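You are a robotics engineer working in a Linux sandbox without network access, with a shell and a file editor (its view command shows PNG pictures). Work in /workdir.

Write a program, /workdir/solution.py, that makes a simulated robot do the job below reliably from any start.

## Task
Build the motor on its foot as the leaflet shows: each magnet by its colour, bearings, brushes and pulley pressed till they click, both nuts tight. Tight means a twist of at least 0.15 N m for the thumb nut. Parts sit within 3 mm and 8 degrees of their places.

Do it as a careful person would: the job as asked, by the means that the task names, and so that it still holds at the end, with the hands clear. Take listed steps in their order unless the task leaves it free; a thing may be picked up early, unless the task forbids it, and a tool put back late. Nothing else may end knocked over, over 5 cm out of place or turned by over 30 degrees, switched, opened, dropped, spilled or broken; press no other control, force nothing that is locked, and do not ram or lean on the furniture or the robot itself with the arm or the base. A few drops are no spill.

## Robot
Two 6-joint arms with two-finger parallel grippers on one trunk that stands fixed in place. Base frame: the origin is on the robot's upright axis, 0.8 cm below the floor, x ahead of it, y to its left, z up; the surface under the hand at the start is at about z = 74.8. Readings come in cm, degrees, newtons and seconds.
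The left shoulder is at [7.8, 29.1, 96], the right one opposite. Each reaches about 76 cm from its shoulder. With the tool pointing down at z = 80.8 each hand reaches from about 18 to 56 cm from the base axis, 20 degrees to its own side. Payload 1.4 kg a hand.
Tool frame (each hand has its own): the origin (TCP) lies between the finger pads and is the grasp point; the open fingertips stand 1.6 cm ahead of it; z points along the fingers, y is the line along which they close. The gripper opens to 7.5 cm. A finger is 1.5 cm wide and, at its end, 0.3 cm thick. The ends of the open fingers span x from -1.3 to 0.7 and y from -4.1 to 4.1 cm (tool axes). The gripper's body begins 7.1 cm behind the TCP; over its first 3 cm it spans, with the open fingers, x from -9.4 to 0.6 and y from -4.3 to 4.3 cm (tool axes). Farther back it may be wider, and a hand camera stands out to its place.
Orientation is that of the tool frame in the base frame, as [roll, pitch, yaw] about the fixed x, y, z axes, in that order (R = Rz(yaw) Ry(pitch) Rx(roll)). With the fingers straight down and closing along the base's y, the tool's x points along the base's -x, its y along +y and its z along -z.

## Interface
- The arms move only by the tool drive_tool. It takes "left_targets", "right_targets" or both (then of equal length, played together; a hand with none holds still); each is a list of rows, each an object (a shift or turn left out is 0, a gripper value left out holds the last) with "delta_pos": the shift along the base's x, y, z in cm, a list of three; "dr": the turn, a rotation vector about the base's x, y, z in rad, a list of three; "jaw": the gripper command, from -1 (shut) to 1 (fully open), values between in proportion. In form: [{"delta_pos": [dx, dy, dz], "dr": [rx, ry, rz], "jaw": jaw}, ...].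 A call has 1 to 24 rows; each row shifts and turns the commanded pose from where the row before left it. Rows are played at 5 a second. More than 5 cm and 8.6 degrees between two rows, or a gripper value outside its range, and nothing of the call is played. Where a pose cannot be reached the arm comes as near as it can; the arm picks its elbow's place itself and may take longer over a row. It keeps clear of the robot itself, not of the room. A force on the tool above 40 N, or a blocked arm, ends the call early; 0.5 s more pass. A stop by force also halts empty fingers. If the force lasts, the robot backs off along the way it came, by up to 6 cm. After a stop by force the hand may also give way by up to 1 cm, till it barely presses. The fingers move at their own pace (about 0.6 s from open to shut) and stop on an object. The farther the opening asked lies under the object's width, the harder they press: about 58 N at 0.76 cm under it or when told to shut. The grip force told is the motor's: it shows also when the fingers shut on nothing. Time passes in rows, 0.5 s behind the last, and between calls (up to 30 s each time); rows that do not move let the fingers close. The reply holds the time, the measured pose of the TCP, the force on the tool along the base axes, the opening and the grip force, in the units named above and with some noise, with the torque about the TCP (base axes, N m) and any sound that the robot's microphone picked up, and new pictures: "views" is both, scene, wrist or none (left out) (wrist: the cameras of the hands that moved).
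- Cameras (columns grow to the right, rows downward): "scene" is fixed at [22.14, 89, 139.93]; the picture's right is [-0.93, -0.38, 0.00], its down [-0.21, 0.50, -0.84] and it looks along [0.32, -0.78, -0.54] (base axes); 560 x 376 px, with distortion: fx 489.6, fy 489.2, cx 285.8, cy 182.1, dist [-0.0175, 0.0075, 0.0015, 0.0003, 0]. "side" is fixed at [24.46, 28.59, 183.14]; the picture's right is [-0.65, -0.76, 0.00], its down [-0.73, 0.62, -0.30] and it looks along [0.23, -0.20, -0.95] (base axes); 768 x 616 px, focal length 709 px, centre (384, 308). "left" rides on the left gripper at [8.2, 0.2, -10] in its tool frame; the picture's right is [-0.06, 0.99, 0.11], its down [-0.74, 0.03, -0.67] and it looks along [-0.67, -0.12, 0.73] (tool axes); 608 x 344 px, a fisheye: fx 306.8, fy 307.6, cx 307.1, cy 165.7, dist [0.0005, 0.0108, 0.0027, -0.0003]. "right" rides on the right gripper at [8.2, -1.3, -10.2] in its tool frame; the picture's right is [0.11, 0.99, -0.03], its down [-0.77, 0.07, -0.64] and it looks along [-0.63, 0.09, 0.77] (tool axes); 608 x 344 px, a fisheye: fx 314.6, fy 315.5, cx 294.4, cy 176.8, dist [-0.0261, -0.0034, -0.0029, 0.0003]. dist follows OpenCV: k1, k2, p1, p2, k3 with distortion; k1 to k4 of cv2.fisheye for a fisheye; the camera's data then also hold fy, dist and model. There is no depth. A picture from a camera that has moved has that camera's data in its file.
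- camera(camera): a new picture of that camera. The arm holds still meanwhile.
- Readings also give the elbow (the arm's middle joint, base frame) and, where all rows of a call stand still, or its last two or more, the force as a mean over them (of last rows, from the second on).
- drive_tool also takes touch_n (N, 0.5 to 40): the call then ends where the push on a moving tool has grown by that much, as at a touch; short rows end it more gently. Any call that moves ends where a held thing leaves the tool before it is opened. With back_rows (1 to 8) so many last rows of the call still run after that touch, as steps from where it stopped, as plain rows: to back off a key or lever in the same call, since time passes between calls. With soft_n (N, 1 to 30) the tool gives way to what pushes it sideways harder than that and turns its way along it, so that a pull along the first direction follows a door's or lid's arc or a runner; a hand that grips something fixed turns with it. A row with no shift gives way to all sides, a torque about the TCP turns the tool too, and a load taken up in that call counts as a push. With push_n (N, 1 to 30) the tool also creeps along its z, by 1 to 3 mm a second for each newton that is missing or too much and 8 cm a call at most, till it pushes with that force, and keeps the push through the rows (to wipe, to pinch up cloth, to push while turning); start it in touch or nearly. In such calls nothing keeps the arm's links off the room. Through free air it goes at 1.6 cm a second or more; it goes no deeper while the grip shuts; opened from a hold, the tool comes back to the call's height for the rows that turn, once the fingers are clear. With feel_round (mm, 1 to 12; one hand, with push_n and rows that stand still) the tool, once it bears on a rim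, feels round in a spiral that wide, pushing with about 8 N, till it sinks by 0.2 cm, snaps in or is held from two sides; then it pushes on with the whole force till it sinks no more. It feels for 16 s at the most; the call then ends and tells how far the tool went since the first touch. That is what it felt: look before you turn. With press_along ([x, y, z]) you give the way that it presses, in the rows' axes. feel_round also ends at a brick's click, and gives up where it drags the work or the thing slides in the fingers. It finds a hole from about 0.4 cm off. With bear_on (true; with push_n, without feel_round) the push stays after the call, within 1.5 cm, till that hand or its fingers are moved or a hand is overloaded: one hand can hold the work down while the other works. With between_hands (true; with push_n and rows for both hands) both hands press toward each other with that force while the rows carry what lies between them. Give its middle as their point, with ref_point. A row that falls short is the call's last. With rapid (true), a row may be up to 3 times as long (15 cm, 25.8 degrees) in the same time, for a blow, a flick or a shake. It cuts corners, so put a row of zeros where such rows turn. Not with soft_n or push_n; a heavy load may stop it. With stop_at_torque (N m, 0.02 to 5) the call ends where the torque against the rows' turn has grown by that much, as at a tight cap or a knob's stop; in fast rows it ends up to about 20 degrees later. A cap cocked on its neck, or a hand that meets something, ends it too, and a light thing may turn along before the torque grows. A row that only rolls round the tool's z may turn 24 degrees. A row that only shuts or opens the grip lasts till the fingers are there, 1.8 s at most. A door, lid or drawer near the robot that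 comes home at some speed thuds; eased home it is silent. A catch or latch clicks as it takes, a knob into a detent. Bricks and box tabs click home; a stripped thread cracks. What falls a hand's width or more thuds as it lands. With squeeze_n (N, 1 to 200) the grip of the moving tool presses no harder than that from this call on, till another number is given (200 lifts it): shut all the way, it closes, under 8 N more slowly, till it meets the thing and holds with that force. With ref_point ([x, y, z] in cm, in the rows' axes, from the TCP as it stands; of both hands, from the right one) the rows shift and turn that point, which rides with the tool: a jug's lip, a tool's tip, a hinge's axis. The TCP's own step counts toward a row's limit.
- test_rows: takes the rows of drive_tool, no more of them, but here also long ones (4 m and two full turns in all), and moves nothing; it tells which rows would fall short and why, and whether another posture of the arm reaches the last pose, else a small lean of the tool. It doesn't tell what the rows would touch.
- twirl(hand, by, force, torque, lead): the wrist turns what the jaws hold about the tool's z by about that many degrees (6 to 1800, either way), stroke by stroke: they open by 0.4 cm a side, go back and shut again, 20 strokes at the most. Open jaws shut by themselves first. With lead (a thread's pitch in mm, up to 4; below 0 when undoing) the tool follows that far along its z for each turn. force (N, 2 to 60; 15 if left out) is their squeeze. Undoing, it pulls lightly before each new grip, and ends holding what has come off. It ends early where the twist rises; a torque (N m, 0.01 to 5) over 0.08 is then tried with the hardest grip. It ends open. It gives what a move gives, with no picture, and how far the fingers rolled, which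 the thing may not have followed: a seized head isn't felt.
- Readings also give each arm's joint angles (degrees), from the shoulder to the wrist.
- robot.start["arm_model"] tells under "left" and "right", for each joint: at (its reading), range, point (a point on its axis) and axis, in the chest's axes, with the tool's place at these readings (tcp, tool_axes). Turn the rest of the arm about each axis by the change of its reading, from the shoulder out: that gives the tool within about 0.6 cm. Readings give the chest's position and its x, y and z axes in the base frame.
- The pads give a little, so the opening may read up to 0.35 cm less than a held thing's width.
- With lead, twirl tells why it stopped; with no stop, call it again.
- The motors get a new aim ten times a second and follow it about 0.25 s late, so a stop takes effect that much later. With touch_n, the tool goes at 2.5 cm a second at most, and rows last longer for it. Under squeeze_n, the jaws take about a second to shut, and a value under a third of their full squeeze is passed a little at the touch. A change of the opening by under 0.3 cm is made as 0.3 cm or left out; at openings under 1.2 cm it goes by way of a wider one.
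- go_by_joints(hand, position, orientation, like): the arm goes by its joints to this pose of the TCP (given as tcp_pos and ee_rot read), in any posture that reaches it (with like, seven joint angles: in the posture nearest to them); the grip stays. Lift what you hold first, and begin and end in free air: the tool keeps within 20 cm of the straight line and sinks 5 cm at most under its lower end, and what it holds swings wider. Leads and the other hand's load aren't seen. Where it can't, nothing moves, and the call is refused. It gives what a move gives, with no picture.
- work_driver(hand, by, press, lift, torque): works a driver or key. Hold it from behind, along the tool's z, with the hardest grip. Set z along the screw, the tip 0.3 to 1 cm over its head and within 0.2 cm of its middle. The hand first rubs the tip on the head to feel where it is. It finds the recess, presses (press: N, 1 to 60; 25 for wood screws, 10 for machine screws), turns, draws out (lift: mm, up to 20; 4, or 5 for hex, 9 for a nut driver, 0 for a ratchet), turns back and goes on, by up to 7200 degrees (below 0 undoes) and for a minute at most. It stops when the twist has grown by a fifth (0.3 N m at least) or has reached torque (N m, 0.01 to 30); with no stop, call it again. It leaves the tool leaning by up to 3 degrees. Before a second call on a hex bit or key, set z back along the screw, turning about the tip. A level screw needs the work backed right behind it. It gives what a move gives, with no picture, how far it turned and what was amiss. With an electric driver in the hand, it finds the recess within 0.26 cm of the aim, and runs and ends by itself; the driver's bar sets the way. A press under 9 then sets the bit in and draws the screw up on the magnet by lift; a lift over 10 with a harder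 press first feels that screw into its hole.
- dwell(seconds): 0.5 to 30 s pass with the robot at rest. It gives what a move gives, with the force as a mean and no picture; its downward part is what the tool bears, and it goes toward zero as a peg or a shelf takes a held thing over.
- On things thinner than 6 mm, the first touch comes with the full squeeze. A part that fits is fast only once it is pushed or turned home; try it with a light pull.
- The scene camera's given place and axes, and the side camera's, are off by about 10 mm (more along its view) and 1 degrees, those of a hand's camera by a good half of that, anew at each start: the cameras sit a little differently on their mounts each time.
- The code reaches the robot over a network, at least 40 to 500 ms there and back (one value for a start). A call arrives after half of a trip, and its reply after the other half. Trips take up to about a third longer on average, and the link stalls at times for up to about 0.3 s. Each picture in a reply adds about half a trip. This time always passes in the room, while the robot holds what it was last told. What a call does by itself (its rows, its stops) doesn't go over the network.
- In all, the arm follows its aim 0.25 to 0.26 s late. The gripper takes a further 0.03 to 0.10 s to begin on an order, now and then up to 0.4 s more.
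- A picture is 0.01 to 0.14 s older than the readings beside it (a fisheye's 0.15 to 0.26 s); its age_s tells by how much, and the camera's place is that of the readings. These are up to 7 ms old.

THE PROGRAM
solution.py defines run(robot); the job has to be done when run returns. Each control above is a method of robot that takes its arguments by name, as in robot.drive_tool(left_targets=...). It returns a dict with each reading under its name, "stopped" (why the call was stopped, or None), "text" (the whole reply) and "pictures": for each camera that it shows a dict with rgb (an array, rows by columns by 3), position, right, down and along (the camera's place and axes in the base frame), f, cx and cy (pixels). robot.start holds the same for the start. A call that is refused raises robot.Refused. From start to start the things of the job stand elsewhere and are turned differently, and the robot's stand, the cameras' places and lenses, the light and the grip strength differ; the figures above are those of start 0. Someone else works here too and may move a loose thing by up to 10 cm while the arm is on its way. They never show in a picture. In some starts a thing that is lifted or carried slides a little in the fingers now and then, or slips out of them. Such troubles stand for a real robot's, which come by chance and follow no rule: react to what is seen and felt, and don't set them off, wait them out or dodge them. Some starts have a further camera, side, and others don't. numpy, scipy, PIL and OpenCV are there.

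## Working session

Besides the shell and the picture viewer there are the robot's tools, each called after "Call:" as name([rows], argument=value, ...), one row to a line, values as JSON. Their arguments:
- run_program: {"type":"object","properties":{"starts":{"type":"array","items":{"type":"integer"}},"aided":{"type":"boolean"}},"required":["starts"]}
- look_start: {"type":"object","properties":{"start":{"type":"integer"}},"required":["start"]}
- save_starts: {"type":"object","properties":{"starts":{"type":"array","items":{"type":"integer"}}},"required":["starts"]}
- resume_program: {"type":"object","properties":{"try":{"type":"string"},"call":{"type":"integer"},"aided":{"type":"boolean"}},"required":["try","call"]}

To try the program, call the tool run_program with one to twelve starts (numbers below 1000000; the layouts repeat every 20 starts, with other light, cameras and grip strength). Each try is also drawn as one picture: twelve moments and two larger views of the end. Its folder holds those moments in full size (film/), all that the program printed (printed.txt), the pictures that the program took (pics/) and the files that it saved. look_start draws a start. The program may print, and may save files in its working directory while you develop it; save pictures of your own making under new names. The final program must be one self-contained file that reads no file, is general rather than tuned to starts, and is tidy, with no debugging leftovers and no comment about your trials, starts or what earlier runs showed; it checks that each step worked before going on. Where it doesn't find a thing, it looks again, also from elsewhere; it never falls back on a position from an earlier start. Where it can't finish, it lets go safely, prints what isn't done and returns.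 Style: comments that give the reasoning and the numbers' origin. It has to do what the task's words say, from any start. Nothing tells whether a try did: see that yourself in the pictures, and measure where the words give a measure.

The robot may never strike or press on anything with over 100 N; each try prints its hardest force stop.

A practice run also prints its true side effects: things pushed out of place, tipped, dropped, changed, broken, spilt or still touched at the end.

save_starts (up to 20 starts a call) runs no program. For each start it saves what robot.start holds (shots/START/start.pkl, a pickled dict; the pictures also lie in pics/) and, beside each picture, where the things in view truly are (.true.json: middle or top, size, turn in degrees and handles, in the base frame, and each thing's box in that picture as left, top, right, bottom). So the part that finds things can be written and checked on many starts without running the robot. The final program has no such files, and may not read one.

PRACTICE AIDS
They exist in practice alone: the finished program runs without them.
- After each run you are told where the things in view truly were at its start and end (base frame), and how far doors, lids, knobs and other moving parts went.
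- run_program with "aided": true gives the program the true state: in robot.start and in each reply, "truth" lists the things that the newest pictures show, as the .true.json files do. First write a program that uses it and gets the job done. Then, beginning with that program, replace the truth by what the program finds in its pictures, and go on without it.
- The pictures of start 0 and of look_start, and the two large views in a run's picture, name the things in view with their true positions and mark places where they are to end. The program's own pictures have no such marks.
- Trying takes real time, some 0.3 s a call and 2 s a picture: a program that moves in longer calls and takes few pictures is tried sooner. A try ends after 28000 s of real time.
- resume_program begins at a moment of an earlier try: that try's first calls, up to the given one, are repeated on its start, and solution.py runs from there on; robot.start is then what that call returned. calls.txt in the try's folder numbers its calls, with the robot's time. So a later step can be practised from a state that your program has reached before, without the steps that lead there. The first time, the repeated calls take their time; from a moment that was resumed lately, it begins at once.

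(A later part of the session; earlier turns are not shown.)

```bash
cd /workdir && cat src/m_job.py src/l_drag.py
```

```text
# ---------------------------------------------------------------- the job

SHAFT_TOP, STUD_TOP = 10.88, 9.55
TRIES = 8


def heading(arm, near):
    return near + signed_angle(-compass(near)[0], arm.tool()[:3, 0], UP)


class Job(Fitter):
    def on(self, kind, x=0.0, y=0.0, z=0.0, turn=0.0):
        """A pose given in the axes and nominal lengths of a part of the motor."""
        return self.fitted(kind).T @ pose(about(UP, turn), np.array([x, y, z]) * self.scale)

    def fitted(self, kind):
        return next(body for body in self.motor if body.kind == kind)

    def bring(self, kind, seats, rise, liking=little_lean):
        """Fetches a part and holds it 2 cm above where its way into one of the seats begins, rise above that seat.

        The chosen seat is returned as a function, since it moves along when the motor is pushed.
        """
        foot, bodies = self.motor[0], [body for body in self.loose() if body.kind == kind]
        if not bodies:
            raise Failure(f"no {kind} is found")
        body = min(bodies, key=lambda body: (not upright(body), np.linalg.norm(body.T[:2, 3] - seats[0, :2, 3])))
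        arm = self.fetch(body, seats, rise * self.scale, liking)
        seat = inverse(foot.T) @ self.best_goal(arm, seats, liking(arm, seats @ inverse(arm.hold)), rise * self.scale)
        self.go(arm, shifted(foot.T @ seat @ inverse(arm.hold), (rise * self.scale + 2) * UP))
        self.look_at_motor(arm)
        return arm, body, lambda: foot.T @ seat

    def lead(self, arm, seat, kind, *mouth, depth=0.15, home=False):
        """Leads the held part, turned as in its seat, through a point of a part of the motor."""
        target = self.fitted(kind)
        self.enter(arm, lambda: pose(seat()[:3, :3], target.world(mouth)), target, depth, seat() if home else None)

    def find_parts(self):
        if not self.table.weight.any():
            self.take_stock(self.survey())
        self.look_again()
        if not self.motor:
            raise Failure("no foot is found")

    def place_foot(self):
        foot = self.motor[0]
        for limit, content in ((3, 1.0), (10, 2.0), (30, 4.0), (30, 6.0)):
            if awkwardness(self.arms, foot.T) < content:
                return
            t0 = time.time()
            drag = Drag(self.room, self.arms, foot, limit, self.rng)
            say("drag", "%.1f" % drag.cost, drag.way[-1][:2, 3], "%.0f" % signed_angle(np.eye(3)[0], drag.way[-1][:3, 0], UP), "w %.1f" % drag.grasp.width, [b.kind for b in drag.blockers], "%.0fs" % (time.time() - t0))
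            if awkwardness(self.arms, drag.way[-1]) > awkwardness(self.arms, foot.T) - 1:
                continue
            self.put_aside(drag.blockers, drag.balls)
            arm = drag.grasp.arm
            if self.room.arm_gaps(arm, arm_balls(arm, drag.angles, OPEN)).min() < 2:
                self.park(arm.other)
            self.pinch(drag.grasp)
            stopped = self.glide(arm, *drag.way[1:] @ inverse(arm.hold), step=1.2, free=False)
            say("  dragged", stopped, arm.force, difference(arm.tool() @ arm.hold, drag.way[-1]) * [57, 57, 57, 1, 1, 1])
            self.let_go(arm, 1.5, 3)
            foot.T = resting(foot, self.table.z)
            self.find_motor()

    def fit_lower_bearing(self):
        arm, body, seat = self.bring("bearing", spun(self.on("foot", z=1.73)), 0.45)
        clicks = self.clicks()
        self.lead(arm, seat, "foot", 0, 0, 2.2, depth=0.1)
        self.let_go(arm, 0.6, 1.5)
        self.click_home(body, seat, clicks, 0.8, 1.3)

    def try_magnet(self, arm, seat):
        """Rubs the held magnet over its seat, and tells whether it snaps on; it does so within about half a millimetre."""
        clicks, point, rubs = self.clicks(), np.array([0, 2, 0]) * self.scale, 0
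        # The shoulder lowers it on a slant, so it is centred somewhere between its seat and the top of the boss beside that.
        for height in (0.2, 0.45, 0.0, 0.6, 0.3):
            self.offer(arm, lambda: shifted(seat(), height * UP), self.motor[0], point, 0.05, height + 0.7)
            if self.clicks() <= clicks:
                self.look_at_motor(arm)
                say("  magnet at", apply(arm.held.T, point) - apply(seat(), point), difference(arm.held.T, seat())[:3] * 57, tr(arm.held.kind))
                arm.wiggle()
            if self.clicks() <= clicks:
                self.look_at_motor(arm, 0.1)
                say("  magnet at", apply(arm.held.T, point) - apply(seat(), point), difference(arm.held.T, seat())[:3] * 57)
                miss = apply(arm.held.T, point) - apply(seat(), point)
                rubs += miss[2] < 0.25 and np.linalg.norm(miss) < 0.35
                # Should it snap on as it leaves, this pull is too weak to lift the foot.
                self.slide(arm, 0.7 * UP, 0.3, free=False)
            if self.clicks() > clicks or rubs == 2:
                break
        return self.clicks() > clicks

    def fit_magnet(self, kind, turn):
        """A magnet's ends look alike, but it only snaps on one way up. If it stays loose, it is turned end for end."""
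        for last in (False, False, False, True):
            arm, body, seat = self.bring(kind, self.on("foot", z=1.6, turn=turn)[None], 0.1, needed_lean)
            if self.try_magnet(arm, seat):
                break
            if last:
                self.flaws.append(f"the {kind} stands in its place but hasn't snapped on")
                self.offer(arm, seat, self.motor[0])
                break
            # Let go 12 degrees short of lying, it sinks flat.
            sides = self.placings(body, [pose(about([1, 0, 0], tilt)) for tilt in (-78, 78)])
            stops = np.vstack([sides, self.stops(body)])
            self.set_down(arm, stops, 3 * stops[:, 2, 2])
            if upright(body):
                self.set_down(self.fetch(body, sides, 0.0, any_lean), sides)
            body.tried, body.T = True, reversed_pose(body, body.T)
        self.let_go(arm, 0.8, 3)
        self.verify(arm, body, seat())

    def fit_armature(self):
        arm, body, seat = self.bring("armature", spun(self.on("foot", z=1.8)), 2.7)
        self.lead(arm, seat, "foot", 0, 0, 4.5)
        self.lead(arm, seat, "foot", 0, 0, 2.5, depth=0.05, home=True)
        self.let_go(arm, 2.2, 4.5)
        self.verify(arm, body, seat())

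    def onto_shaft(self, kind, height):
        arm, body, seat = self.bring(kind, spun(self.on("armature", z=height)), SHAFT_TOP - height)
        self.lead(arm, seat, "armature", 0, 0, SHAFT_TOP, home=True)
        return arm, body, pose(seat()[:3, :3], self.on("armature", z=height)[:3, 3])

    def fit_spacer(self):
        arm, body, seat = self.onto_shaft("spacer", 5.08)
        self.let_go(arm, 1.4, 6)
        self.verify(arm, body, seat)

    def fit_can(self):
        arm, body, seat = self.bring("can", spun(self.on("foot", z=1.6)), 10.8)
        self.glide(arm, shifted(seat() @ inverse(arm.hold), 7.3 * self.scale * UP), step=1.2)
        self.look_at_motor(arm)
        self.lead(arm, seat, "armature", 0, 0, 5.08)
        self.lead(arm, seat, "foot", 0, 0, 6.0, home=True)
        self.let_go(arm, 2, 7)
        self.verify(arm, body, seat())

    def fit_shield(self):
        arm, body, seat = self.bring("shield", spun(self.on("foot", z=7.78), 2), 4.9)
        self.lead(arm, seat, "armature", 0, 0, SHAFT_TOP)
        # The shield draws the shaft upright, but for the play in its hole.
        for kind, height in (("armature", 1.8), ("spacer", 6.88)):
            self.fitted(kind).T = self.on("foot", z=height)
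        self.lead(arm, seat, "foot", 0, 0, STUD_TOP, home=True)
        self.let_go(arm, 2, 5)
        self.verify(arm, body, seat())
        self.sway = 0.7

    def fit_upper_bearing(self):
        clicks = self.clicks()
        arm, body, _ = self.onto_shaft("bearing", 7.1)
        self.let_go(arm, 0.6, 1.5)
        self.click_home(body, lambda: self.on("shield", z=0.84), clicks, 0.8, 1.3)
        self.sway = 0.25

    def fit_brush(self, y):
        def liking(arm, tools):
            # The shaft would just fit between the fingers, but they would catch on it as they come down.
            clear = self.fitted("armature").distance(placed(tools, FINGER_BALLS * [1, 0, 1, 1])[..., :3]).min(1)
            return np.where(clear < 0.2, np.inf, needed_lean(arm, tools) + np.interp(clear, [0.2, 0.9], [15, 0]))

        arm, body, seat = self.bring("brush", spun(self.on("shield", y=y, z=-0.82), 2), 1.67, liking)
        clicks = self.clicks()
        self.lead(arm, lambda: shifted(seat(), 0.15 * UP), "shield", 0, y, 0.85, home=True)
        self.bear_down(arm, apply(arm.hold, UP), 26)
        self.let_go(arm, 0.6, 4)
        self.click_home(body, seat, clicks, 2.95, 0.0)

    def stroke(self, arm, nut, x):
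        """The headings between which a hand can turn about a stud without touching anything but its nut."""
        headings = np.arange(-200, 201, 5.0)
        free = np.isfinite(rating(self.room, arm, downward(self.motor[0].world([x, 0, 9.15]), headings), 3.4, nut))
        run = max((list(group) for good, group in itertools.groupby(range(len(free)), free.__getitem__) if good), key=len, default=[0])
        return headings[run[-1]], headings[run[0]]

    def swing(self, arm, point, start, end, **options):
        headings = np.linspace(heading(arm, start), end, int(abs(end - start) / 7.5) + 2)[1:]
        if arm.follow(list(arm.kin.solve(downward(point, headings))[0]), 5.0, **options):
            raise Failure("the hand was stopped as it turned")

    def gap_under(self, nut):
        return self.fitted("shield").local(nut.T[:3, 3])[2] - 0.85

    def turn_nut(self, arm, nut, twist, gap=-np.inf):
        """Runs a nut down, stroke by stroke, till it resists with a twist (N m) or only a gap is left under it."""
        x = math.copysign(STUD, self.motor[0].local(nut.T[:3, 3])[0])
        first, last = self.stroke(arm, nut, x)
        if first - last < 45:
            raise Failure("there is no room to turn the nut")
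        say("turn nut", x, twist, gap, arm.side, first, last)
        self.park(arm.other)
        if not arm.held:
            self.go(arm, downward(nut.world([0, 0, 2]), [first])[0], 3.4)
            self.look_at_motor(arm)
        seen = False
        for _ in range(30):
            left = self.gap_under(nut)
            if left < gap and seen:
                return
            if not arm.held:
                T = downward(nut.world([0, 0, 0.5]), [first])[0]
                self.glide(arm, T)
                arm.trim(T, across=0.2, along=0.15, tilt=4, tries=2)
                arm.grip(0)
                if arm.width < 1.2:
                    self.motor.remove(nut)
                    self.turners.pop(nut)
                    self.forget(nut)
                    raise Failure("the nut has come off its stud")
            arm.held, felt, out = None, 0.0, []
            now = start = heading(arm, first)
            while now > last and felt < twist:
                to = max(last, now - (360 if left > 0.25 else 20 if felt < 0.1 else 8))
                self.swing(arm, nut.world([0, 0, 0.5]), now, to, free=False, push=-3 * UP)
                now, felt = to, arm.torque[2] - arm.band(arm.q)[5] * STIFFNESS[5]
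                out.append("%.0f/%.0f" % (100 * felt, 17.5 * (abs((arm.command - arm.q)[5]) - arm.band(arm.q)[5])))
            tip = nut.local(apply(arm.tool(), TIP))
            arm.grip(3.4)
            self.slide(arm, 1.5 * UP)
            views = [self.look_at_motor(arm, 0.1)]
            if felt < twist:
                self.swing(arm, nut.world([0, 0, 2]), now, first)
                views.append(self.look_at_motor(arm))
            nut.T = self.on("foot", x, 0, self.motor[0].local(nut.T[:3, 3])[2] - 0.075 * (start - now) / 360)
            fit = widening_fit([nut], views, [spread(0, (0, 0, far)) for far in (0.1, 0.3)], self.room.without(nut), 0.35)
            nut.T, seen = shifted(nut.T, -min(self.gap_under(nut), 0) * UP), fit.support > 0.2
            say(" stroke", *out, "tip", tip, "gap %.2f" % (self.fitted("shield").local(nut.T[:3, 3])[2] - 0.85), "%.2f" % fit.support, self.clicks(), tr("shield"))
            if felt >= twist:
                return
        raise Failure("the nut doesn't come tight")

    def start_nut(self, x):
        """Puts a nut on its stud and runs it down nearly to the shield. Tightened alone, it would lever the shield up."""
        nut = next((body for body in self.motor if body.kind == "nut" and x * self.motor[0].local(body.T[:3, 3])[0] > 0), None)
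        if not nut:
            strokes = {arm: self.stroke(arm, None, x) for arm in self.arms}

            def liking(arm, tools):
                first, last = strokes[arm]
                return (lean(tools) / 4) ** 2 + (200 / (first - last + 1)) ** 2 + 8 + 8 * tools[:, :3, 0] @ compass(first - 10)[0]

            arm, nut, seat = self.bring("nut", spun(self.on("foot", x, 0, 9.15)), 0.4, liking)
            self.lead(arm, seat, "foot", x, 0, STUD_TOP)
            self.motor.append(nut)
            self.turners[nut] = arm
        self.turn_nut(self.turners[nut], nut, 0.15, 0.14)

    def tighten_nuts(self):
        for twist in (0.1, 0.25, 0.25):
            for nut, arm in reversed(self.turners.items()):
                self.turn_nut(arm, nut, twist)

    def fit_fan(self):
        arm, body, seat = self.onto_shaft("fan", 7.6)
        self.let_go(arm, 0.7, 3.5)
        self.verify(arm, body, seat @ pose(about(UP, signed_angle(seat[:3, 0], body.T[:3, 0], UP))))

    def fit_pulley(self):
        clicks = self.clicks()
        arm, body, _ = self.onto_shaft("pulley", 9.85)
        self.bear_down(arm, apply(arm.hold, 0.7 * UP), 29)
        self.let_go(arm, 1, 3)
        self.click_home(body, lambda: self.on("armature", z=9.7), clicks, 1.4, 1.3)

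    def free_hands(self):
        """Lays down on the table whatever the hands still hold."""
        for arm in self.arms:
            body = arm.held
            arm.held = None
            arm.grip()
            if body in self.loose() and arm.width > arm.grasp.width - 0.6:
                arm.held = body
                self.set_down(arm, self.stops(body))
            elif body or arm.reply[arm.side + "_grip_force"] > 5:
                arm.grip(min(arm.width + 1, OPEN))
                if body in self.loose():
                    body.T = arm.tool() @ arm.hold
                    self.forget(body)

    def attempt(self, step, *details):
        for again in range(TRIES):
            try:
                if again:
                    self.free_hands()
                    if self.motor:
                        self.find_motor()
                        self.look_again()
                step(*details)
                return True
            except Exception as trouble:               # whatever went wrong, a fresh look is the way on
                say("FAILURE" if isinstance(trouble, Failure) else "CRASH " + traceback.format_exc()[-400:], trouble, [f.name for f in traceback.extract_tb(trouble.__traceback__)][1:], tr(""))
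                print(f"Trouble: {trouble}.")
        return False

    def steps(self):
        return [("finding the parts", self.find_parts), ("placing the foot", self.place_foot),
                ("the lower bearing", self.fit_lower_bearing),
                ("the red magnet", self.fit_magnet, "red magnet", 180), ("the blue magnet", self.fit_magnet, "blue magnet", 0),
                ("the armature", self.fit_armature), ("the spacer", self.fit_spacer), ("the can", self.fit_can),
                ("the shield", self.fit_shield), ("the upper bearing", self.fit_upper_bearing),
                ("the first brush", self.fit_brush, WINDOW), ("the second brush", self.fit_brush, -WINDOW),
                ("the first nut", self.start_nut, STUD), ("the second nut", self.start_nut, -STUD),
                ("tightening the nuts", self.tighten_nuts), ("the fan", self.fit_fan), ("the pulley", self.fit_pulley)]

    def build(self):
        """Does the steps in the leaflet's order, as far as they work. Returns the names of those that are left."""
        steps = self.steps()
        while steps and self.attempt(*steps[0][1:]):
            steps.pop(0)
        return [step[0] for step in steps]

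    def withdraw(self):
        """Lays down what the hands hold and takes them clear of the work."""
        for last in (False, False, True):
            with contextlib.suppress(Failure, self.robot.Refused):
                self.free_hands()
            # One arm may have to go before the other can.
            for arm in self.arms * 2:
                with contextlib.suppress(Failure, self.robot.Refused):
                    if last or not arm.held:
                        self.park(arm)


def run(robot):
    job = Job(robot)
    left = job.build()
    job.withdraw()
    print("Not done: " + "; ".join(job.flaws + left) + "." if job.flaws or left else "The motor is built.")


# ---------------------------------------------------------------- bringing the foot within reach

# Balls that cover the foot's plate, and the room above it that the hands need to set the magnets.
PLATE = np.array([[x, y, 1, 3.8] for x in (-4, 0, 4) for y in (-2, 2)], float)
ELBOW_ROOM = string_of_balls([0, -7, 15], [0, 7, 15], 7.5)
# How unwelcome it is to move a thing out of the way: the armature stands on the end of its shaft, the block isn't ours to move.
BOTHER = {"armature": 6.0, "block": 100.0}


def awkwardness(arms, T, limit=np.inf):
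    """How poor a place is for building. With the tool down an arm reaches 42 cm easily and turns a nut at 44.5 cm.

    The magnets are set best when the studs' line points ahead; limit caps what counts of that.
    """
    reach = cdist([arm.kin.base[:2] for arm in arms], apply(T, np.outer([0, STUD, -STUD], [1, 0, 0]))[:, :2])
    askew = math.degrees(math.asin(min(abs(T[1, 0]), 1)))
    return (max(reach[:, 0].max() - 42, 0) / 4) ** 2 + 2 * max(reach.min(0).max() - 44.5, 0) ** 2 + min((askew / 25) ** 2, limit)


def in_the_way(bodies, balls):
    """The bodies that balls run into as they move; the first axis of balls is their way."""
    found = []
    for body in bodies:
        gaps = (body.distance(balls[..., :3], 9) - balls[..., 3]).min(1) - (1.5 if body.kind == "armature" else 0)
        if gaps.min() < min(0, gaps[0] - 0.2):
            found.append(body)
    return found


class Drag:
    """The best way to slide the foot, which is too heavy for the soft wrists to carry level, to a place for building."""

    def __init__(self, room, arms, foot, limit, rng):
        self.room, self.foot, self.cost = room, foot, np.inf
        grasps = [grasp for arm in arms for grasp in self.grasps(arm, rng)]
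        ways = []
        for x, y, turn in itertools.product((33, 35, 38, 41), range(-15, 16, 3), range(0, 360, 15)):
            twist = difference(pose(about(UP, turn), [x, y, foot.T[2, 3]]), foot.T)
            if abs(twist[2]) < 1.8:
                # The foot turns late, when it has left its neighbours behind.
                way = np.array([moved(foot.T, twist * np.repeat([share ** 2, share], 3)) for share in np.linspace(0, 1, 8)])
                ways.append((awkwardness(arms, way[-1], limit) + np.linalg.norm(twist[3:]) / 20 + abs(twist[2]) / 2, way))
        for cost, way in sorted(ways, key=lambda pair: pair[0]):
            if cost < self.cost:
                self.consider(way, cost, grasps)
        if self.cost > BOTHER["block"]:
            raise Failure("the foot can't be brought within reach")

    def grasps(self, arm, rng):
        """A few grasps for each pinch, with their costs."""
        poses, rows = trial_grasps(self.foot, 0.0, rng, 1500)
        costs = reach_cost(self.room, arm, poses) + (lean(poses) / 60) ** 2
        for chosen in np.split(np.arange(len(poses)), 3):
            chosen = chosen[np.isfinite(costs[chosen])][:60]
            if len(chosen):
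                costs[chosen] += crowding(self.room, arm, poses[chosen], rows[chosen, 0] + 1.2, self.foot, self.foot.T) / 2
                for k in chosen[np.isfinite(costs[chosen])][:16]:
                    yield costs[k], rows[k, 1] > 0, Grasp(arm, self.foot, inverse(poses[k]) @ self.foot.T, rows[k, 0], rows[k, 0] + 1.2, rows[k, 2:])

    def consider(self, way, cost, grasps):
        others, plate = self.room.without(self.foot), placed(way, PLATE * self.foot.scale)
        above = placed(way[-1], ELBOW_ROOM)
        swept = set(in_the_way(others, plate)) | {body for body in others if (body.distance(above[:, :3], 9) < above[:, 3]).any()}
        turn = abs(difference(way[-1], way[0])[2])
        # A stud may turn in the fingers, so it suits ways without much of a turn.
        for extra, grasp in sorted(((extra + by_stud * (0.5 + 4 * turn), grasp) for extra, by_stud, grasp in grasps), key=lambda pair: pair[0]):
            if cost + extra + sum(BOTHER.get(body.kind, 1.0) for body in swept) >= self.cost:
                break
            arm = grasp.arm
            q, margins = arm.kin.solve([*way, shifted(way[-1], 6 * UP)] @ inverse(grasp.hold))
            if margins.min() > 6:
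                hand = swollen(arm, arm_balls(arm, q, grasp.opening))
                blockers = swept.union(in_the_way(others, hand + [0, 0, 0, 0.7]))
                total = cost + extra + sum(BOTHER.get(body.kind, 1.0) for body in blockers)
                if total < self.cost and self.room.gaps(hand, self.room.bodies).min() > 0:
                    self.cost, self.grasp, self.way, self.angles, self.blockers = total, grasp, way, q, blockers
                    self.balls = np.vstack([*plate, *hand, above])
```

```bash
cd /workdir && cat src/k_fitter.py src/c_arm.py
```

```text
# ---------------------------------------------------------------- guiding a part to its place

class Fitter(Worker):
    def tie(self, view):
        """Fits the motor's edges in a view, within what is doubtful of the view's own pose."""
        copies, lever = [body.at(body.T) for body in self.motor], np.eye(6)
        lever[3:, :3] = np.cross(np.eye(3), view.T[:3, 3] - copies[0].middle())
        doubt = lever @ np.linalg.inv(view.information) @ lever.T * 4 + spread(0.1, 0.04) ** 2
        return Fit(copies, [view], np.linalg.cholesky(doubt), self.room.without(*self.motor), 3 - view.sure, not view.sure, zoom=0.0)

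    def look_at_motor(self, arm, shaken=0.0):
        """A view whose pose is tied to the motor's edges, so that errors of the table's map drop out.

        If the hand may have shaken the motor by some cm, or its edges are missed, the motor is first found anew.
        """
        view = self.look(arm)
        fit = self.tie(view)
        if view.sure and (shaken or fit.support < 0.27):
            bases = [on_table(8 * shift, shift) for shift in (max(shaken, 0.05), 0.35, 1.2)]
            wide = widening_fit(self.motor, [view], bases, self.room.without(*self.motor), 0.3)
            if np.abs(wide.twist * [6, 6, 6, 1, 1, 1]).max() > 0.1 or wide.support < 0.27:
                say("  motor moved", wide.twist[2:5] * [57, 1, 1], "sup %.2f %.2f" % (fit.support, wide.support), wide.count, view.patches)
            fit = self.tie(view)
        if fit.support < 0.17 and fit.count > 60:
            self.views = [view]
            snap(self, "lost")
            raise Failure("the motor isn't where it was")
        view.T, view.fit = inverse(fit.change) @ view.T, fit
        arm.believe(view.T @ inverse(arm.mount))
        return view

    def find_motor(self):
        """Finds the foot anew, with all that is on it, and measures the kit's size from close by."""
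        foot, others = self.motor[0], self.room.without(*self.motor)
        views = self.look_round(foot.T[:3, 3])
        if not views:
            raise Failure("there is no room to look at the motor")
        for found in Finder(self.room, views, others, foot.T[:3, 3]).collect(["foot"], self.scale):
            # Once parts hide its coloured marks, the foot looks the same after half a turn.
            flipped = len(self.motor) > 2 and found.T[:3, 0] @ foot.T[:3, 0] < 0
            change = found.T @ pose(about(UP, 180 * flipped)) @ inverse(foot.T)
            for body in self.motor:
                body.T = change @ body.T
        fit = Fit(self.motor, views, on_table(2, 0.2), others)
        say("motor at", foot.T[:2, 3], "%.0f" % signed_angle(np.eye(3)[0], foot.T[:3, 0], UP), "sup %.2f size %.3f %.3f" % (fit.support, self.scale, fit.size), tr("foot"))
        if fit.support < 0.25:
            raise Failure("the motor isn't found")
        if len(self.motor) == 1:
            self.scale *= fit.size
            for body in self.room.bodies:
                body.scale = self.scale

    def watch(self, arm, bodies, point, known, reach, stay=True):
        """A view that adds to the known ones. Should it put the motor elsewhere, these go along."""
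        before = self.motor[0].T
        for q in best_outlooks(self.room, arm, bodies, point, known, self.rng, reach, stay)[:8]:
            with contextlib.suppress(Failure):
                if q is not None:
                    self.go(arm, q, OPEN, polite=True)
                break
        new = self.look_at_motor(arm)
        for view in known:
            view.T = self.motor[0].T @ inverse(before) @ view.T
            if view.arm is not arm:
                view.arm.believe(view.T @ inverse(view.arm.mount))
        return new

    def aim(self, arm, goal, point, care):
        """Sets the held part so that the shoulder alone lowers it to the pose goal(). Returns how high above that it is."""
        inside, tilt = apply(arm.hold, point), 1.0 if arm.held.shape.radius > 4 else 2.0
        for patience in (0.8, 1.1, 1.4, 1.8, 2.4, np.inf):
            T = goal()
            if is_round(arm.held):
                T = T @ pose(about(UP, signed_angle(T[:3, 0], arm.held.T[:3, 0], T[:3, 2])))
            T, way = T @ inverse(arm.hold), arm.sinking(inside) / arm.sinking(inside)[2]
            miss, askew = apply(arm.tool(), inside) - apply(T, inside), np.degrees(difference(arm.tool(), T)[:3])
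            height, before = miss[2], arm.q
            if max(np.linalg.norm(miss - way * height) / care, np.linalg.norm(askew) / tilt, abs(height - 0.5) / 0.2) < patience:
                break
            if height < 0.15 or np.linalg.norm(miss - way * 0.45) > 0.5:
                self.glide(arm, shifted(T, 1.3 * UP), shifted(T, 0.5 * way), free=height > 0.15)
            else:
                arm.trim(shifted(T, way * np.clip(height, 0.35, 0.6)), inside, across=care, along=0.2, tilt=tilt, tries=2)
            if arm.q is before:
                break
            self.look_at_motor(arm)
        say("  aimed", patience, miss - way * height, "h %.2f" % height, askew)
        return height

    def sight(self, arm, target, point):
        """Measures, with both cameras, the held part and the loose part that it is to go onto."""
        body, reach, hold = arm.held, max(3.0, arm.held.shape.radius), arm.hold
        views, loose = [self.look_at_motor(arm, 0.05)], [body] + [target] * (target.kind == "armature" and self.sway > 0.3)
        for outlook in range(3):
            arm.hold, body.T = hold, arm.tool() @ hold
            views.append(self.watch(arm.other, [body, target], apply(body.T, point), views, reach, stay=not outlook))
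            vague = max(np.linalg.inv(insights(self.room, views, each, apply(body.T, point), reach))[:2, :2].trace() for each in loose) ** 0.5
            fit = self.measure_hold(arm, views)
            say("  vague %.3f" % vague)
            # A part mostly stays within a millimetre of where it was taken, so more than that needs a second witness.
            if vague < 0.08 and fit.support > 0.33 and (outlook or np.linalg.norm(fit.twist[3:]) < 0.22):
                break
        self.views = views
        if fit.support < 0.27:
            raise Failure(f"the {body.kind} isn't held as it was taken")
        if target.kind == "armature":
            if self.sway < 1:
                target.T = pose(None, self.motor[0].world([0, 0, self.motor[0].local(target.T[:3, 3])[2]]))
            basis = spread((self.sway, self.sway, 0), (0.02 * self.sway, 0.02 * self.sway, 0.05))
            fit = Fit([target], views, basis, self.room.without(target), rounds=4, pivot=target.T[:3, 3])
            say("  armature", fit.twist * [57, 57, 57, 1, 1, 1], "sup %.2f" % fit.support, target.T[:2, 2] * 57)

    def offer(self, arm, gate, target, point=(0, 0, 0), care=0.04, beyond=0.7):
        """Measures and aims the held part above the pose gate(), and lowers it to some cm beyond that."""
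        self.glide(arm, *(shifted(gate() @ inverse(arm.hold), height * UP) for height in (1.3, 0.7)))
        self.sight(arm, target, point)
        self.lower(arm, self.aim(arm, gate, point, care) + beyond, apply(arm.hold, point))

    def enter(self, arm, gate, target, depth, seat=None):
        """Leads the held part into an opening, and on to a seat if there is one; gate() is its pose at the mouth."""
        def is_in():
            self.look_at_motor(arm, 0.1)
            sunk = gate()[:3, 3] - arm.held.T[:3, 3]
            say("  enter", shift, "at", -sunk)
            return sunk[2] > depth and np.linalg.norm(sunk[:2]) < 0.6

        for shift in ((0, 0), (0, 0), (0.09, 0), (-0.09, 0), (0, 0.09), (0, -0.09)):
            self.offer(arm, lambda: shifted(gate(), [*shift, 0]), target)
            snap(self, arm.held.kind)
            if not is_in():
                arm.wiggle()
                if not is_in():
                    continue
            if seat is None or self.sink(arm, seat) < 0.5:
                return
        raise Failure(f"the {arm.held.kind} doesn't go in")

    def sink(self, arm, seat):
        """Slides the held part down its guide to a pose; returns how far above that it ends."""
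        for binding in (False, True, True):
            self.slide(arm, (seat[2, 3] - arm.held.T[2, 3] - 0.25) * UP, 0.5, free=False)
            if binding:
                arm.wiggle()
            self.look_at_motor(arm, 0.1)
            height = arm.held.T[2, 3] - seat[2, 3]
            say("  sunk to", arm.held.T[:3, 3] - seat[:3, 3])
            if height < 0.25:
                break
        return height

    def bear_down(self, arm, point, most=32):
        """Pushes down, harder and harder, at a point of the tool till something snaps home."""
        arm.push_point, touch, clicks = point, arm.q, arm.clicks
        before = apply(arm.tool(), point)
        try:
            for force in range(5, most + 1, 3):
                if arm.play([touch] * 3, push=-force * UP) or arm.clicks > clicks:
                    break
            say("  press", force, arm.force, apply(arm.tool(), point) - before)
            arm.grip()
        finally:
            arm.push_point = TIP

    def press(self, body, height, opening):
        """Presses down on a part's top with the fingertips till something clicks."""
        tools = downward(body.world([0, 0, height]), np.arange(-180, 180, 5))
        costs = np.array([rating(self.room, arm, tools, opening, body) + travel(arm, arm.kin.solve(tools)[0]) / 10 for arm in self.arms])
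        if np.isinf(costs.min()):
            raise Failure(f"no hand can press the {body.kind}")
        side, k = np.unravel_index(costs.argmin(), costs.shape)
        arm, T = self.arms[side], tools[k]
        if travel(arm, arm.kin.solve(T)[0]) > 8:
            # Till the camera has set the hand right, the fingers stand well clear of the shaft between them.
            self.go(arm, shifted(T, 1.5 * UP), 2.5 * opening)
            self.look_at_motor(arm)
            arm.trim(shifted(T, 1.5 * UP), across=0.15, along=0.4)
        arm.grip(opening)
        self.glide(arm, shifted(T, 1.3 * UP), shifted(T, 0.5 * UP))
        self.look_at_motor(arm)
        way = arm.sinking(TIP) / arm.sinking(TIP)[2]
        arm.trim(shifted(T, 0.4 * way), across=0.07, along=0.2)
        self.lower(arm, (arm.tool() - T)[2, 3] + 0.3)
        say("  touch at", apply(arm.tool(), TIP) - apply(T, TIP))
        if np.linalg.norm(apply(arm.tool() - T, TIP)) < 1.2:
            self.bear_down(arm, TIP)
        self.slide(arm, 2 * UP)

    def click_home(self, body, seat, clicks, height, opening):
        """Presses on a part that stands in its seat's mouth till there are more clicks, and counts it to the motor."""
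        body.T = shifted(seat(), 0.15 * UP)
        for _ in range(3):
            if self.clicks() <= clicks:
                self.press(body, height, opening)
        if self.clicks() <= clicks:
            raise Failure(f"the {body.kind} doesn't click")
        body.T = seat()
        self.motor.append(body)

    def clicks(self):
        return sum(arm.clicks for arm in self.arms)

    def verify(self, arm, body, seat):
        """Sees with both cameras that a part which was let go sits in its place, and counts it to the motor."""
        for fresh in (False, True):
            body.T, views = seat, []
            for each in (arm, arm.other):
                views.append(self.watch(each, [body], body.middle(), views, body.shape.radius) if fresh else self.look_at_motor(each))
            fit = widening_fit([body], views, (spread(1.5, 0.12), spread(5, 0.5)), self.room.without(body), 0.3)
            miss = fit.twist @ np.kron(np.eye(2), seat[:3, :3])
            self.views = views
            snap(self, "done" + body.kind)
            say("CHECK", body.kind, miss * [57, 57, 57, 1, 1, 1], "sup %.2f" % fit.support, fit.count, tr(body.kind))
            if fit.support > 0.2 and np.linalg.norm(miss[3:]) < 0.3 and np.linalg.norm(miss[:3 - is_round(body)]) < math.radians(8):
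                # The can and the shield have less play in their seats than the measurement has.
                body.T = seat if body.kind in ("can", "shield") else body.T
                self.motor.append(body)
                return
        if fit.support < 0.25:
            self.forget(body)
        raise Failure(f"the {body.kind} doesn't sit in its place")


# ---------------------------------------------------------------- arms

# Degrees that a joint stays behind its command for friction, unloaded and for each N m it bears, and half its gear play.
FRICTION = np.array([[0.4, 0.55, 0.58, 0.75, 0.75, 0.85], [0, 0.11, 0.06, 0.28, 0, 0]])
PLAY = np.array([0.17, 0.08, 0.05, 0.1, 0.13, 0.16])
# N m that a motor gives for each degree between command and reading.
STIFFNESS = np.radians([80.0, 80.0, 80.0, 10.0, 10.0, 10.0])
# Degrees that the two bending wrist joints sag, unread, under the level hand's weight.
SAG = (0.8, 0.35)
OPEN = 7.5
TIP, CORNER = np.array([[0.03, 0.0, 1.6], [0.63, 0.0, 1.6]])       # the middle of the fingers' ends, and their corner on the camera's side
WORKING = np.array([20.0, 35, 100, 45, 90, 0])
HOME = np.array([-20.0, 8, 98, 74, 90, 0])


class Failure(Exception):
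    """A step didn't work; the caller looks again and tries anew."""


class Arm:
    def __init__(self, robot, side):
        self.robot, self.side = robot, side
        self.kin = Kinematics(robot.start, side)
        picture = robot.start["pictures"][side]
        self.lens = Lens(picture)
        self.read(robot.start)
        self.stated_mount = inverse(self.reading) @ stated_pose(picture)
        self.mount = self.stated_mount
        self.offset, self.residue, self.slack = np.zeros(6), np.zeros(6), np.zeros(6)
        self.command, self.friction = self.q.copy(), FRICTION
        self.lag_doubt = np.diag(np.r_[0.3 * FRICTION.ravel(), np.zeros(7)] ** 2)
        self.push, self.push_point = np.zeros(3), TIP
        self.other = self.held = self.hold = self.grasp = None
        self.clicks = 0

    def read(self, reply):
        side = self.side
        turn = Rotation.from_euler("xyz", reply[side + "_ee_rot"], degrees=True).as_matrix()
        self.reading = pose(turn, reply[side + "_tcp_pos"])
        self.q = self.kin.refine(np.array(reply[side + "_joint angles"])[list(self.kin.JOINTS)], self.reading)
        self.width = reply[side + "_grip_width"]
        self.force = np.array(reply.get(side + "_mean force", reply[side + "_contact_force"]))
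        self.torque = np.array(reply[side + "_wrist_torque"])
        self.reply = reply

    def bend(self, q):
        """What the true joint angles have beyond the motors' readings q."""
        pitch, swing = math.radians(180 - q[1] - q[2] - q[3]), math.radians(90 - q[4])
        return self.offset + [0, 0, 0, SAG[0] * math.sin(pitch), SAG[1] * math.sin(swing) * math.cos(pitch), 0]

    def angles(self):
        return self.q + self.bend(self.q) - self.slack + self.residue

    def tool(self):
        return self.kin.forward(self.angles())

    def loads(self, q):
        """A row of ones, and one of the N m that the arm's own weight puts on each joint."""
        moments = np.sin(np.radians([q[1], q[1] + q[2] - 13, 180 - q[1] - q[2] - q[3]])) * [7.7, 4.8, 1.3]
        return np.abs([np.ones(6), [0, moments.sum(), moments[1:].sum(), moments[2], 0, 0]])

    def band(self, q):
        return (self.friction * self.loads(q)).sum(0)

    def strain(self, q, force):
        """How far the commands must lie beyond the joints for the hand to exert a force at its push point."""
        return self.kin.jacobian(q, apply(self.kin.forward(q), self.push_point))[3:].T @ force / 100 / STIFFNESS

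    def play(self, commands, jaw=None, push=None, **options):
        """Plays joint commands as rows, while the hand's force goes over to push. Returns why it stopped early, or None."""
        push = self.push if push is None else np.array(push, float)
        for first in range(0, len(commands), 24):
            part = np.array([self.command, *commands[first:first + 24]])
            strains = [self.strain(q, force) for q, force in zip(part, np.linspace(self.push, push, len(part)))]
            twists = [difference(b, a) for a, b in itertools.pairwise(self.kin.forward(part + strains))]
            rows = [{"delta_pos": twist[3:].tolist(), "dr": twist[:3].tolist()} for twist in twists]
            if jaw is not None:
                rows[0]["jaw"] = float(np.clip(2 * jaw / OPEN - 1, -1, 1))
            before = self.q
            self.read(self.robot.drive_tool(**{self.side + "_targets": rows}, **options))
            self.clicks += str(self.reply.get("heard")).count("snap") - str(self.reply.get("heard")).count("pop")
            stopped = self.reply["stopped"] or ("out of reach" if "out of reach" in self.reply["text"] else None)
            # Each link trails its motor, by up to the play, on the side from which the motor last came.
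            came_from = before - self.slack
            for command in () if stopped else part[1:]:
                came_from = np.where(np.abs(command - part[-1]) > 2 * self.band(self.q) + 0.6, command, came_from)
            self.slack = np.clip(self.q - came_from, -PLAY, PLAY)
            self.command, self.push = part[-1], push
            # After a stop the robot goes on from where both hands are; short of reach, from where this one has got to.
            for arm in (self, self.other)[:bool(stopped) + bool(self.reply["stopped"])]:
                arm.read(self.reply)
                arm.command, arm.push = arm.q.copy(), np.zeros(3)
            if self.held and self.width < self.grasp.width - 0.6:
                raise Failure(f"the {self.held.kind} slipped out")
            if "the other arm" in self.reply["text"]:
                raise Failure("the arms are in each other's way")
            if stopped:
                return stopped
        return None

    def steps(self, corners, step):
        """Joint commands along a polyline from the present command, at most `step` cm of tool travel apart."""
        out, last = [], self.command
        for corner in corners:
            twists = np.array([self.kin.jacobian(q) @ np.radians(corner - last) for q in np.linspace(last, corner, 5)])
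            turn, shift = np.linalg.norm(twists.reshape(-1, 2, 3), axis=2).max(0)
            # A row may hold 5 cm and 0.15 rad, so a radian counts for 36 cm with a little to spare.
            count = int(max(shift, 36 * turn, 0.5 * np.abs(corner - last).max()) / step) + 1
            out += [last + (corner - last) * (i + 1) / count for i in range(count)]
            last = corner
        return out

    def follow(self, corners, step=3.0, free=True, **options):
        """Goes through sets of true joint angles; each command leads its joint by the friction band and the play."""
        start, motor, slack, way, lead = self.q, self.q, self.slack, np.zeros(6), []
        for corner in corners:
            goal = corner - self.bend(corner) - self.residue
            moves = np.abs(goal + slack - motor) > 0.1
            turned = np.where(moves, np.sign(goal + slack - motor), way)
            if (turned != way).any():
                lead.append(motor + turned * self.band(motor))
            way, slack = turned, np.where(moves, turned * PLAY, slack)
            motor = np.where(moves, goal + slack, motor)
            lead.append(motor + way * self.band(motor))
        commands = [self.command] + self.steps(lead, step)
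        # The last step is eased out, so that no joint overshoots.
        ending = [commands[-1] + (commands[-2] - commands[-1]) * share for share in (0.35, 0.08, 0)]
        stopped = self.play(commands[1:-1] + ending, **options)
        if free and not stopped:
            self.learn_lag(np.where(np.abs(self.q - start) > 0.15, way, 0))
        return stopped

    def learn_lag(self, way):
        """A joint that has just moved rests one band behind its command.

        A Kalman filter shares out what differs among the friction, the commanded pose's slow drift and the load's weight.
        """
        offsets = np.c_[np.degrees(np.linalg.inv(self.kin.jacobian(self.q))), self.strain(self.q, UP)]
        H = np.hstack([*map(np.diag, way * self.loads(self.q)), offsets])[way != 0]
        error = (self.command - self.q - way * self.band(self.q))[way != 0]
        # In free air no joint rests far outside its band; if one seems to, the commanded pose isn't what it is taken for.
        astray = max((np.abs(self.command - self.q) - self.band(self.q)).max() - 1.0, 0)
        P = self.lag_doubt + np.diag(np.repeat([0, 1e-4 + 0.01 * astray, 0.012 + 0.5 * astray, 0], [12, 3, 3, 1]) ** 2)
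        gain = P @ H.T @ np.linalg.inv(H @ P @ H.T + np.diag(0.25 ** 2 + 0.3 * error ** 2))
        step, self.lag_doubt = gain @ error, P - gain @ H @ P
        self.friction = self.friction + step[:12].reshape(2, 6)
        self.command, self.push = self.command - offsets @ step[12:], self.push + step[18] * UP

    def expect_weight(self, doubt):
        self.lag_doubt[18], self.lag_doubt[:, 18], self.lag_doubt[18, 18] = 0, 0, doubt ** 2

    def line(self, *poses):
        """Joint angles along the straight ways from the tool's pose through the given ones."""
        way = []
        for a, b in itertools.pairwise((self.tool(), *poses)):
            twist = difference(b, a)
            count = int(max(np.linalg.norm(twist[3:]) / 2.0, np.linalg.norm(twist[:3]) / 0.1)) + 1
            way += [moved(a, twist * (i + 1) / count) for i in range(count)]
        corners, margins = self.kin.solve(way)
        if margins.min() < 1:
            raise Failure("a straight move leaves the arm's reach")
        return list(corners)

    def grip(self, opening=None):
        """Sets the opening, and takes off whatever force the hand exerts, by 5 N a row at most."""
        self.expect_weight(0)
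        self.play(self.steps([self.q], 2.0) + [self.q] * (int(np.linalg.norm(self.push) / 5) + 2), jaw=opening, push=np.zeros(3))

    def wiggle(self, reach=0.15):
        """Rubs the held part over a square that reaches so many cm each way.

        The last joint, the stiffest at the fingers, shakes it along their closing line while the wrist draws it across.
        """
        J, band = self.kin.jacobian(self.q)[3:] * math.radians(1), self.band(self.q)
        across = np.r_[0, 0, 0, np.linalg.lstsq(J[:, 3:5], np.cross(UP, self.reading[:3, 1]) * reach, rcond=None)[0], 0]
        drift = np.outer(np.interp(range(1, 24), [0, 6, 17, 23], [0, 1, -1, 0]), across)
        shake = np.outer(np.resize([1, 0, -1, 0], 23), np.eye(6)[5] * (band[5] + reach / np.linalg.norm(J[:, 5])))
        self.play([*self.command + shake + drift + np.sign(np.gradient(drift, axis=0)) * band, self.command])

    def nudge(self, change):
        """Turns motors by fractions of a degree: their commands creep up to where the friction lets go."""
        goal, way = self.q + change, np.sign(change)
        for lead in np.arange(-0.3, 1.2, 0.13):
            if not way.any():
                break
            self.play(self.steps([goal + way * (self.band(goal) + lead)], 4.0))
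            way = np.where((goal - self.q) * way > 0.09, way, 0)

    def sinking(self, point):
        """How a point of the tool moves for each degree by which the shoulder alone lowers the arm."""
        return self.kin.jacobian(self.angles(), apply(self.tool(), point))[3:, 1] * math.radians(1)

    def trim(self, T, point=TIP, across=0.12, along=0.12, tilt=2.5, tries=3):
        """Brings a point of the tool to where pose T has it, by as few joints as will do.

        The tolerances are in cm across and along the way on which the shoulder lowers it, and in degrees.
        """
        way, weight = unit(self.sinking(point)), np.eye(6) / math.radians(tilt)
        weight[3:, 3:] = np.eye(3) / across + np.outer(way, way) * (1 / along - 1 / across)
        for _ in range(tries):
            here = self.tool() @ pose(None, point)
            error = weight @ difference(T @ pose(None, point), here)
            J = weight @ self.kin.jacobian(self.angles(), here[:3, 3]) * math.radians(1)
            best, change = error @ error - 0.5, np.zeros(6)
            for used in map(np.array, list(itertools.product((0, 1), repeat=6))[1:]):
                x = np.linalg.lstsq(J * used, error, rcond=None)[0] * used
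                # A joint that breaks loose jumps by some 0.15 degrees at least, and lands within about 0.1.
                x = np.sign(x) * np.maximum(np.abs(x), 0.15)
                cost = ((J @ x - error) ** 2).sum() + ((J * used * 0.1) ** 2).sum()
                if cost < best:
                    best, change = cost, x
            if not change.any():
                break
            self.nudge(np.where(change != 0, change + np.sign(change) * PLAY - self.slack, 0))
        return apply(T, point) - apply(self.tool(), point)

    def believe(self, T):
        """Takes T, which a picture showed, for the tool's true pose."""
        self.residue = self.residue + self.kin.solve(T)[0] - self.angles()
        if self.held:
            self.held.T = T @ self.hold
```

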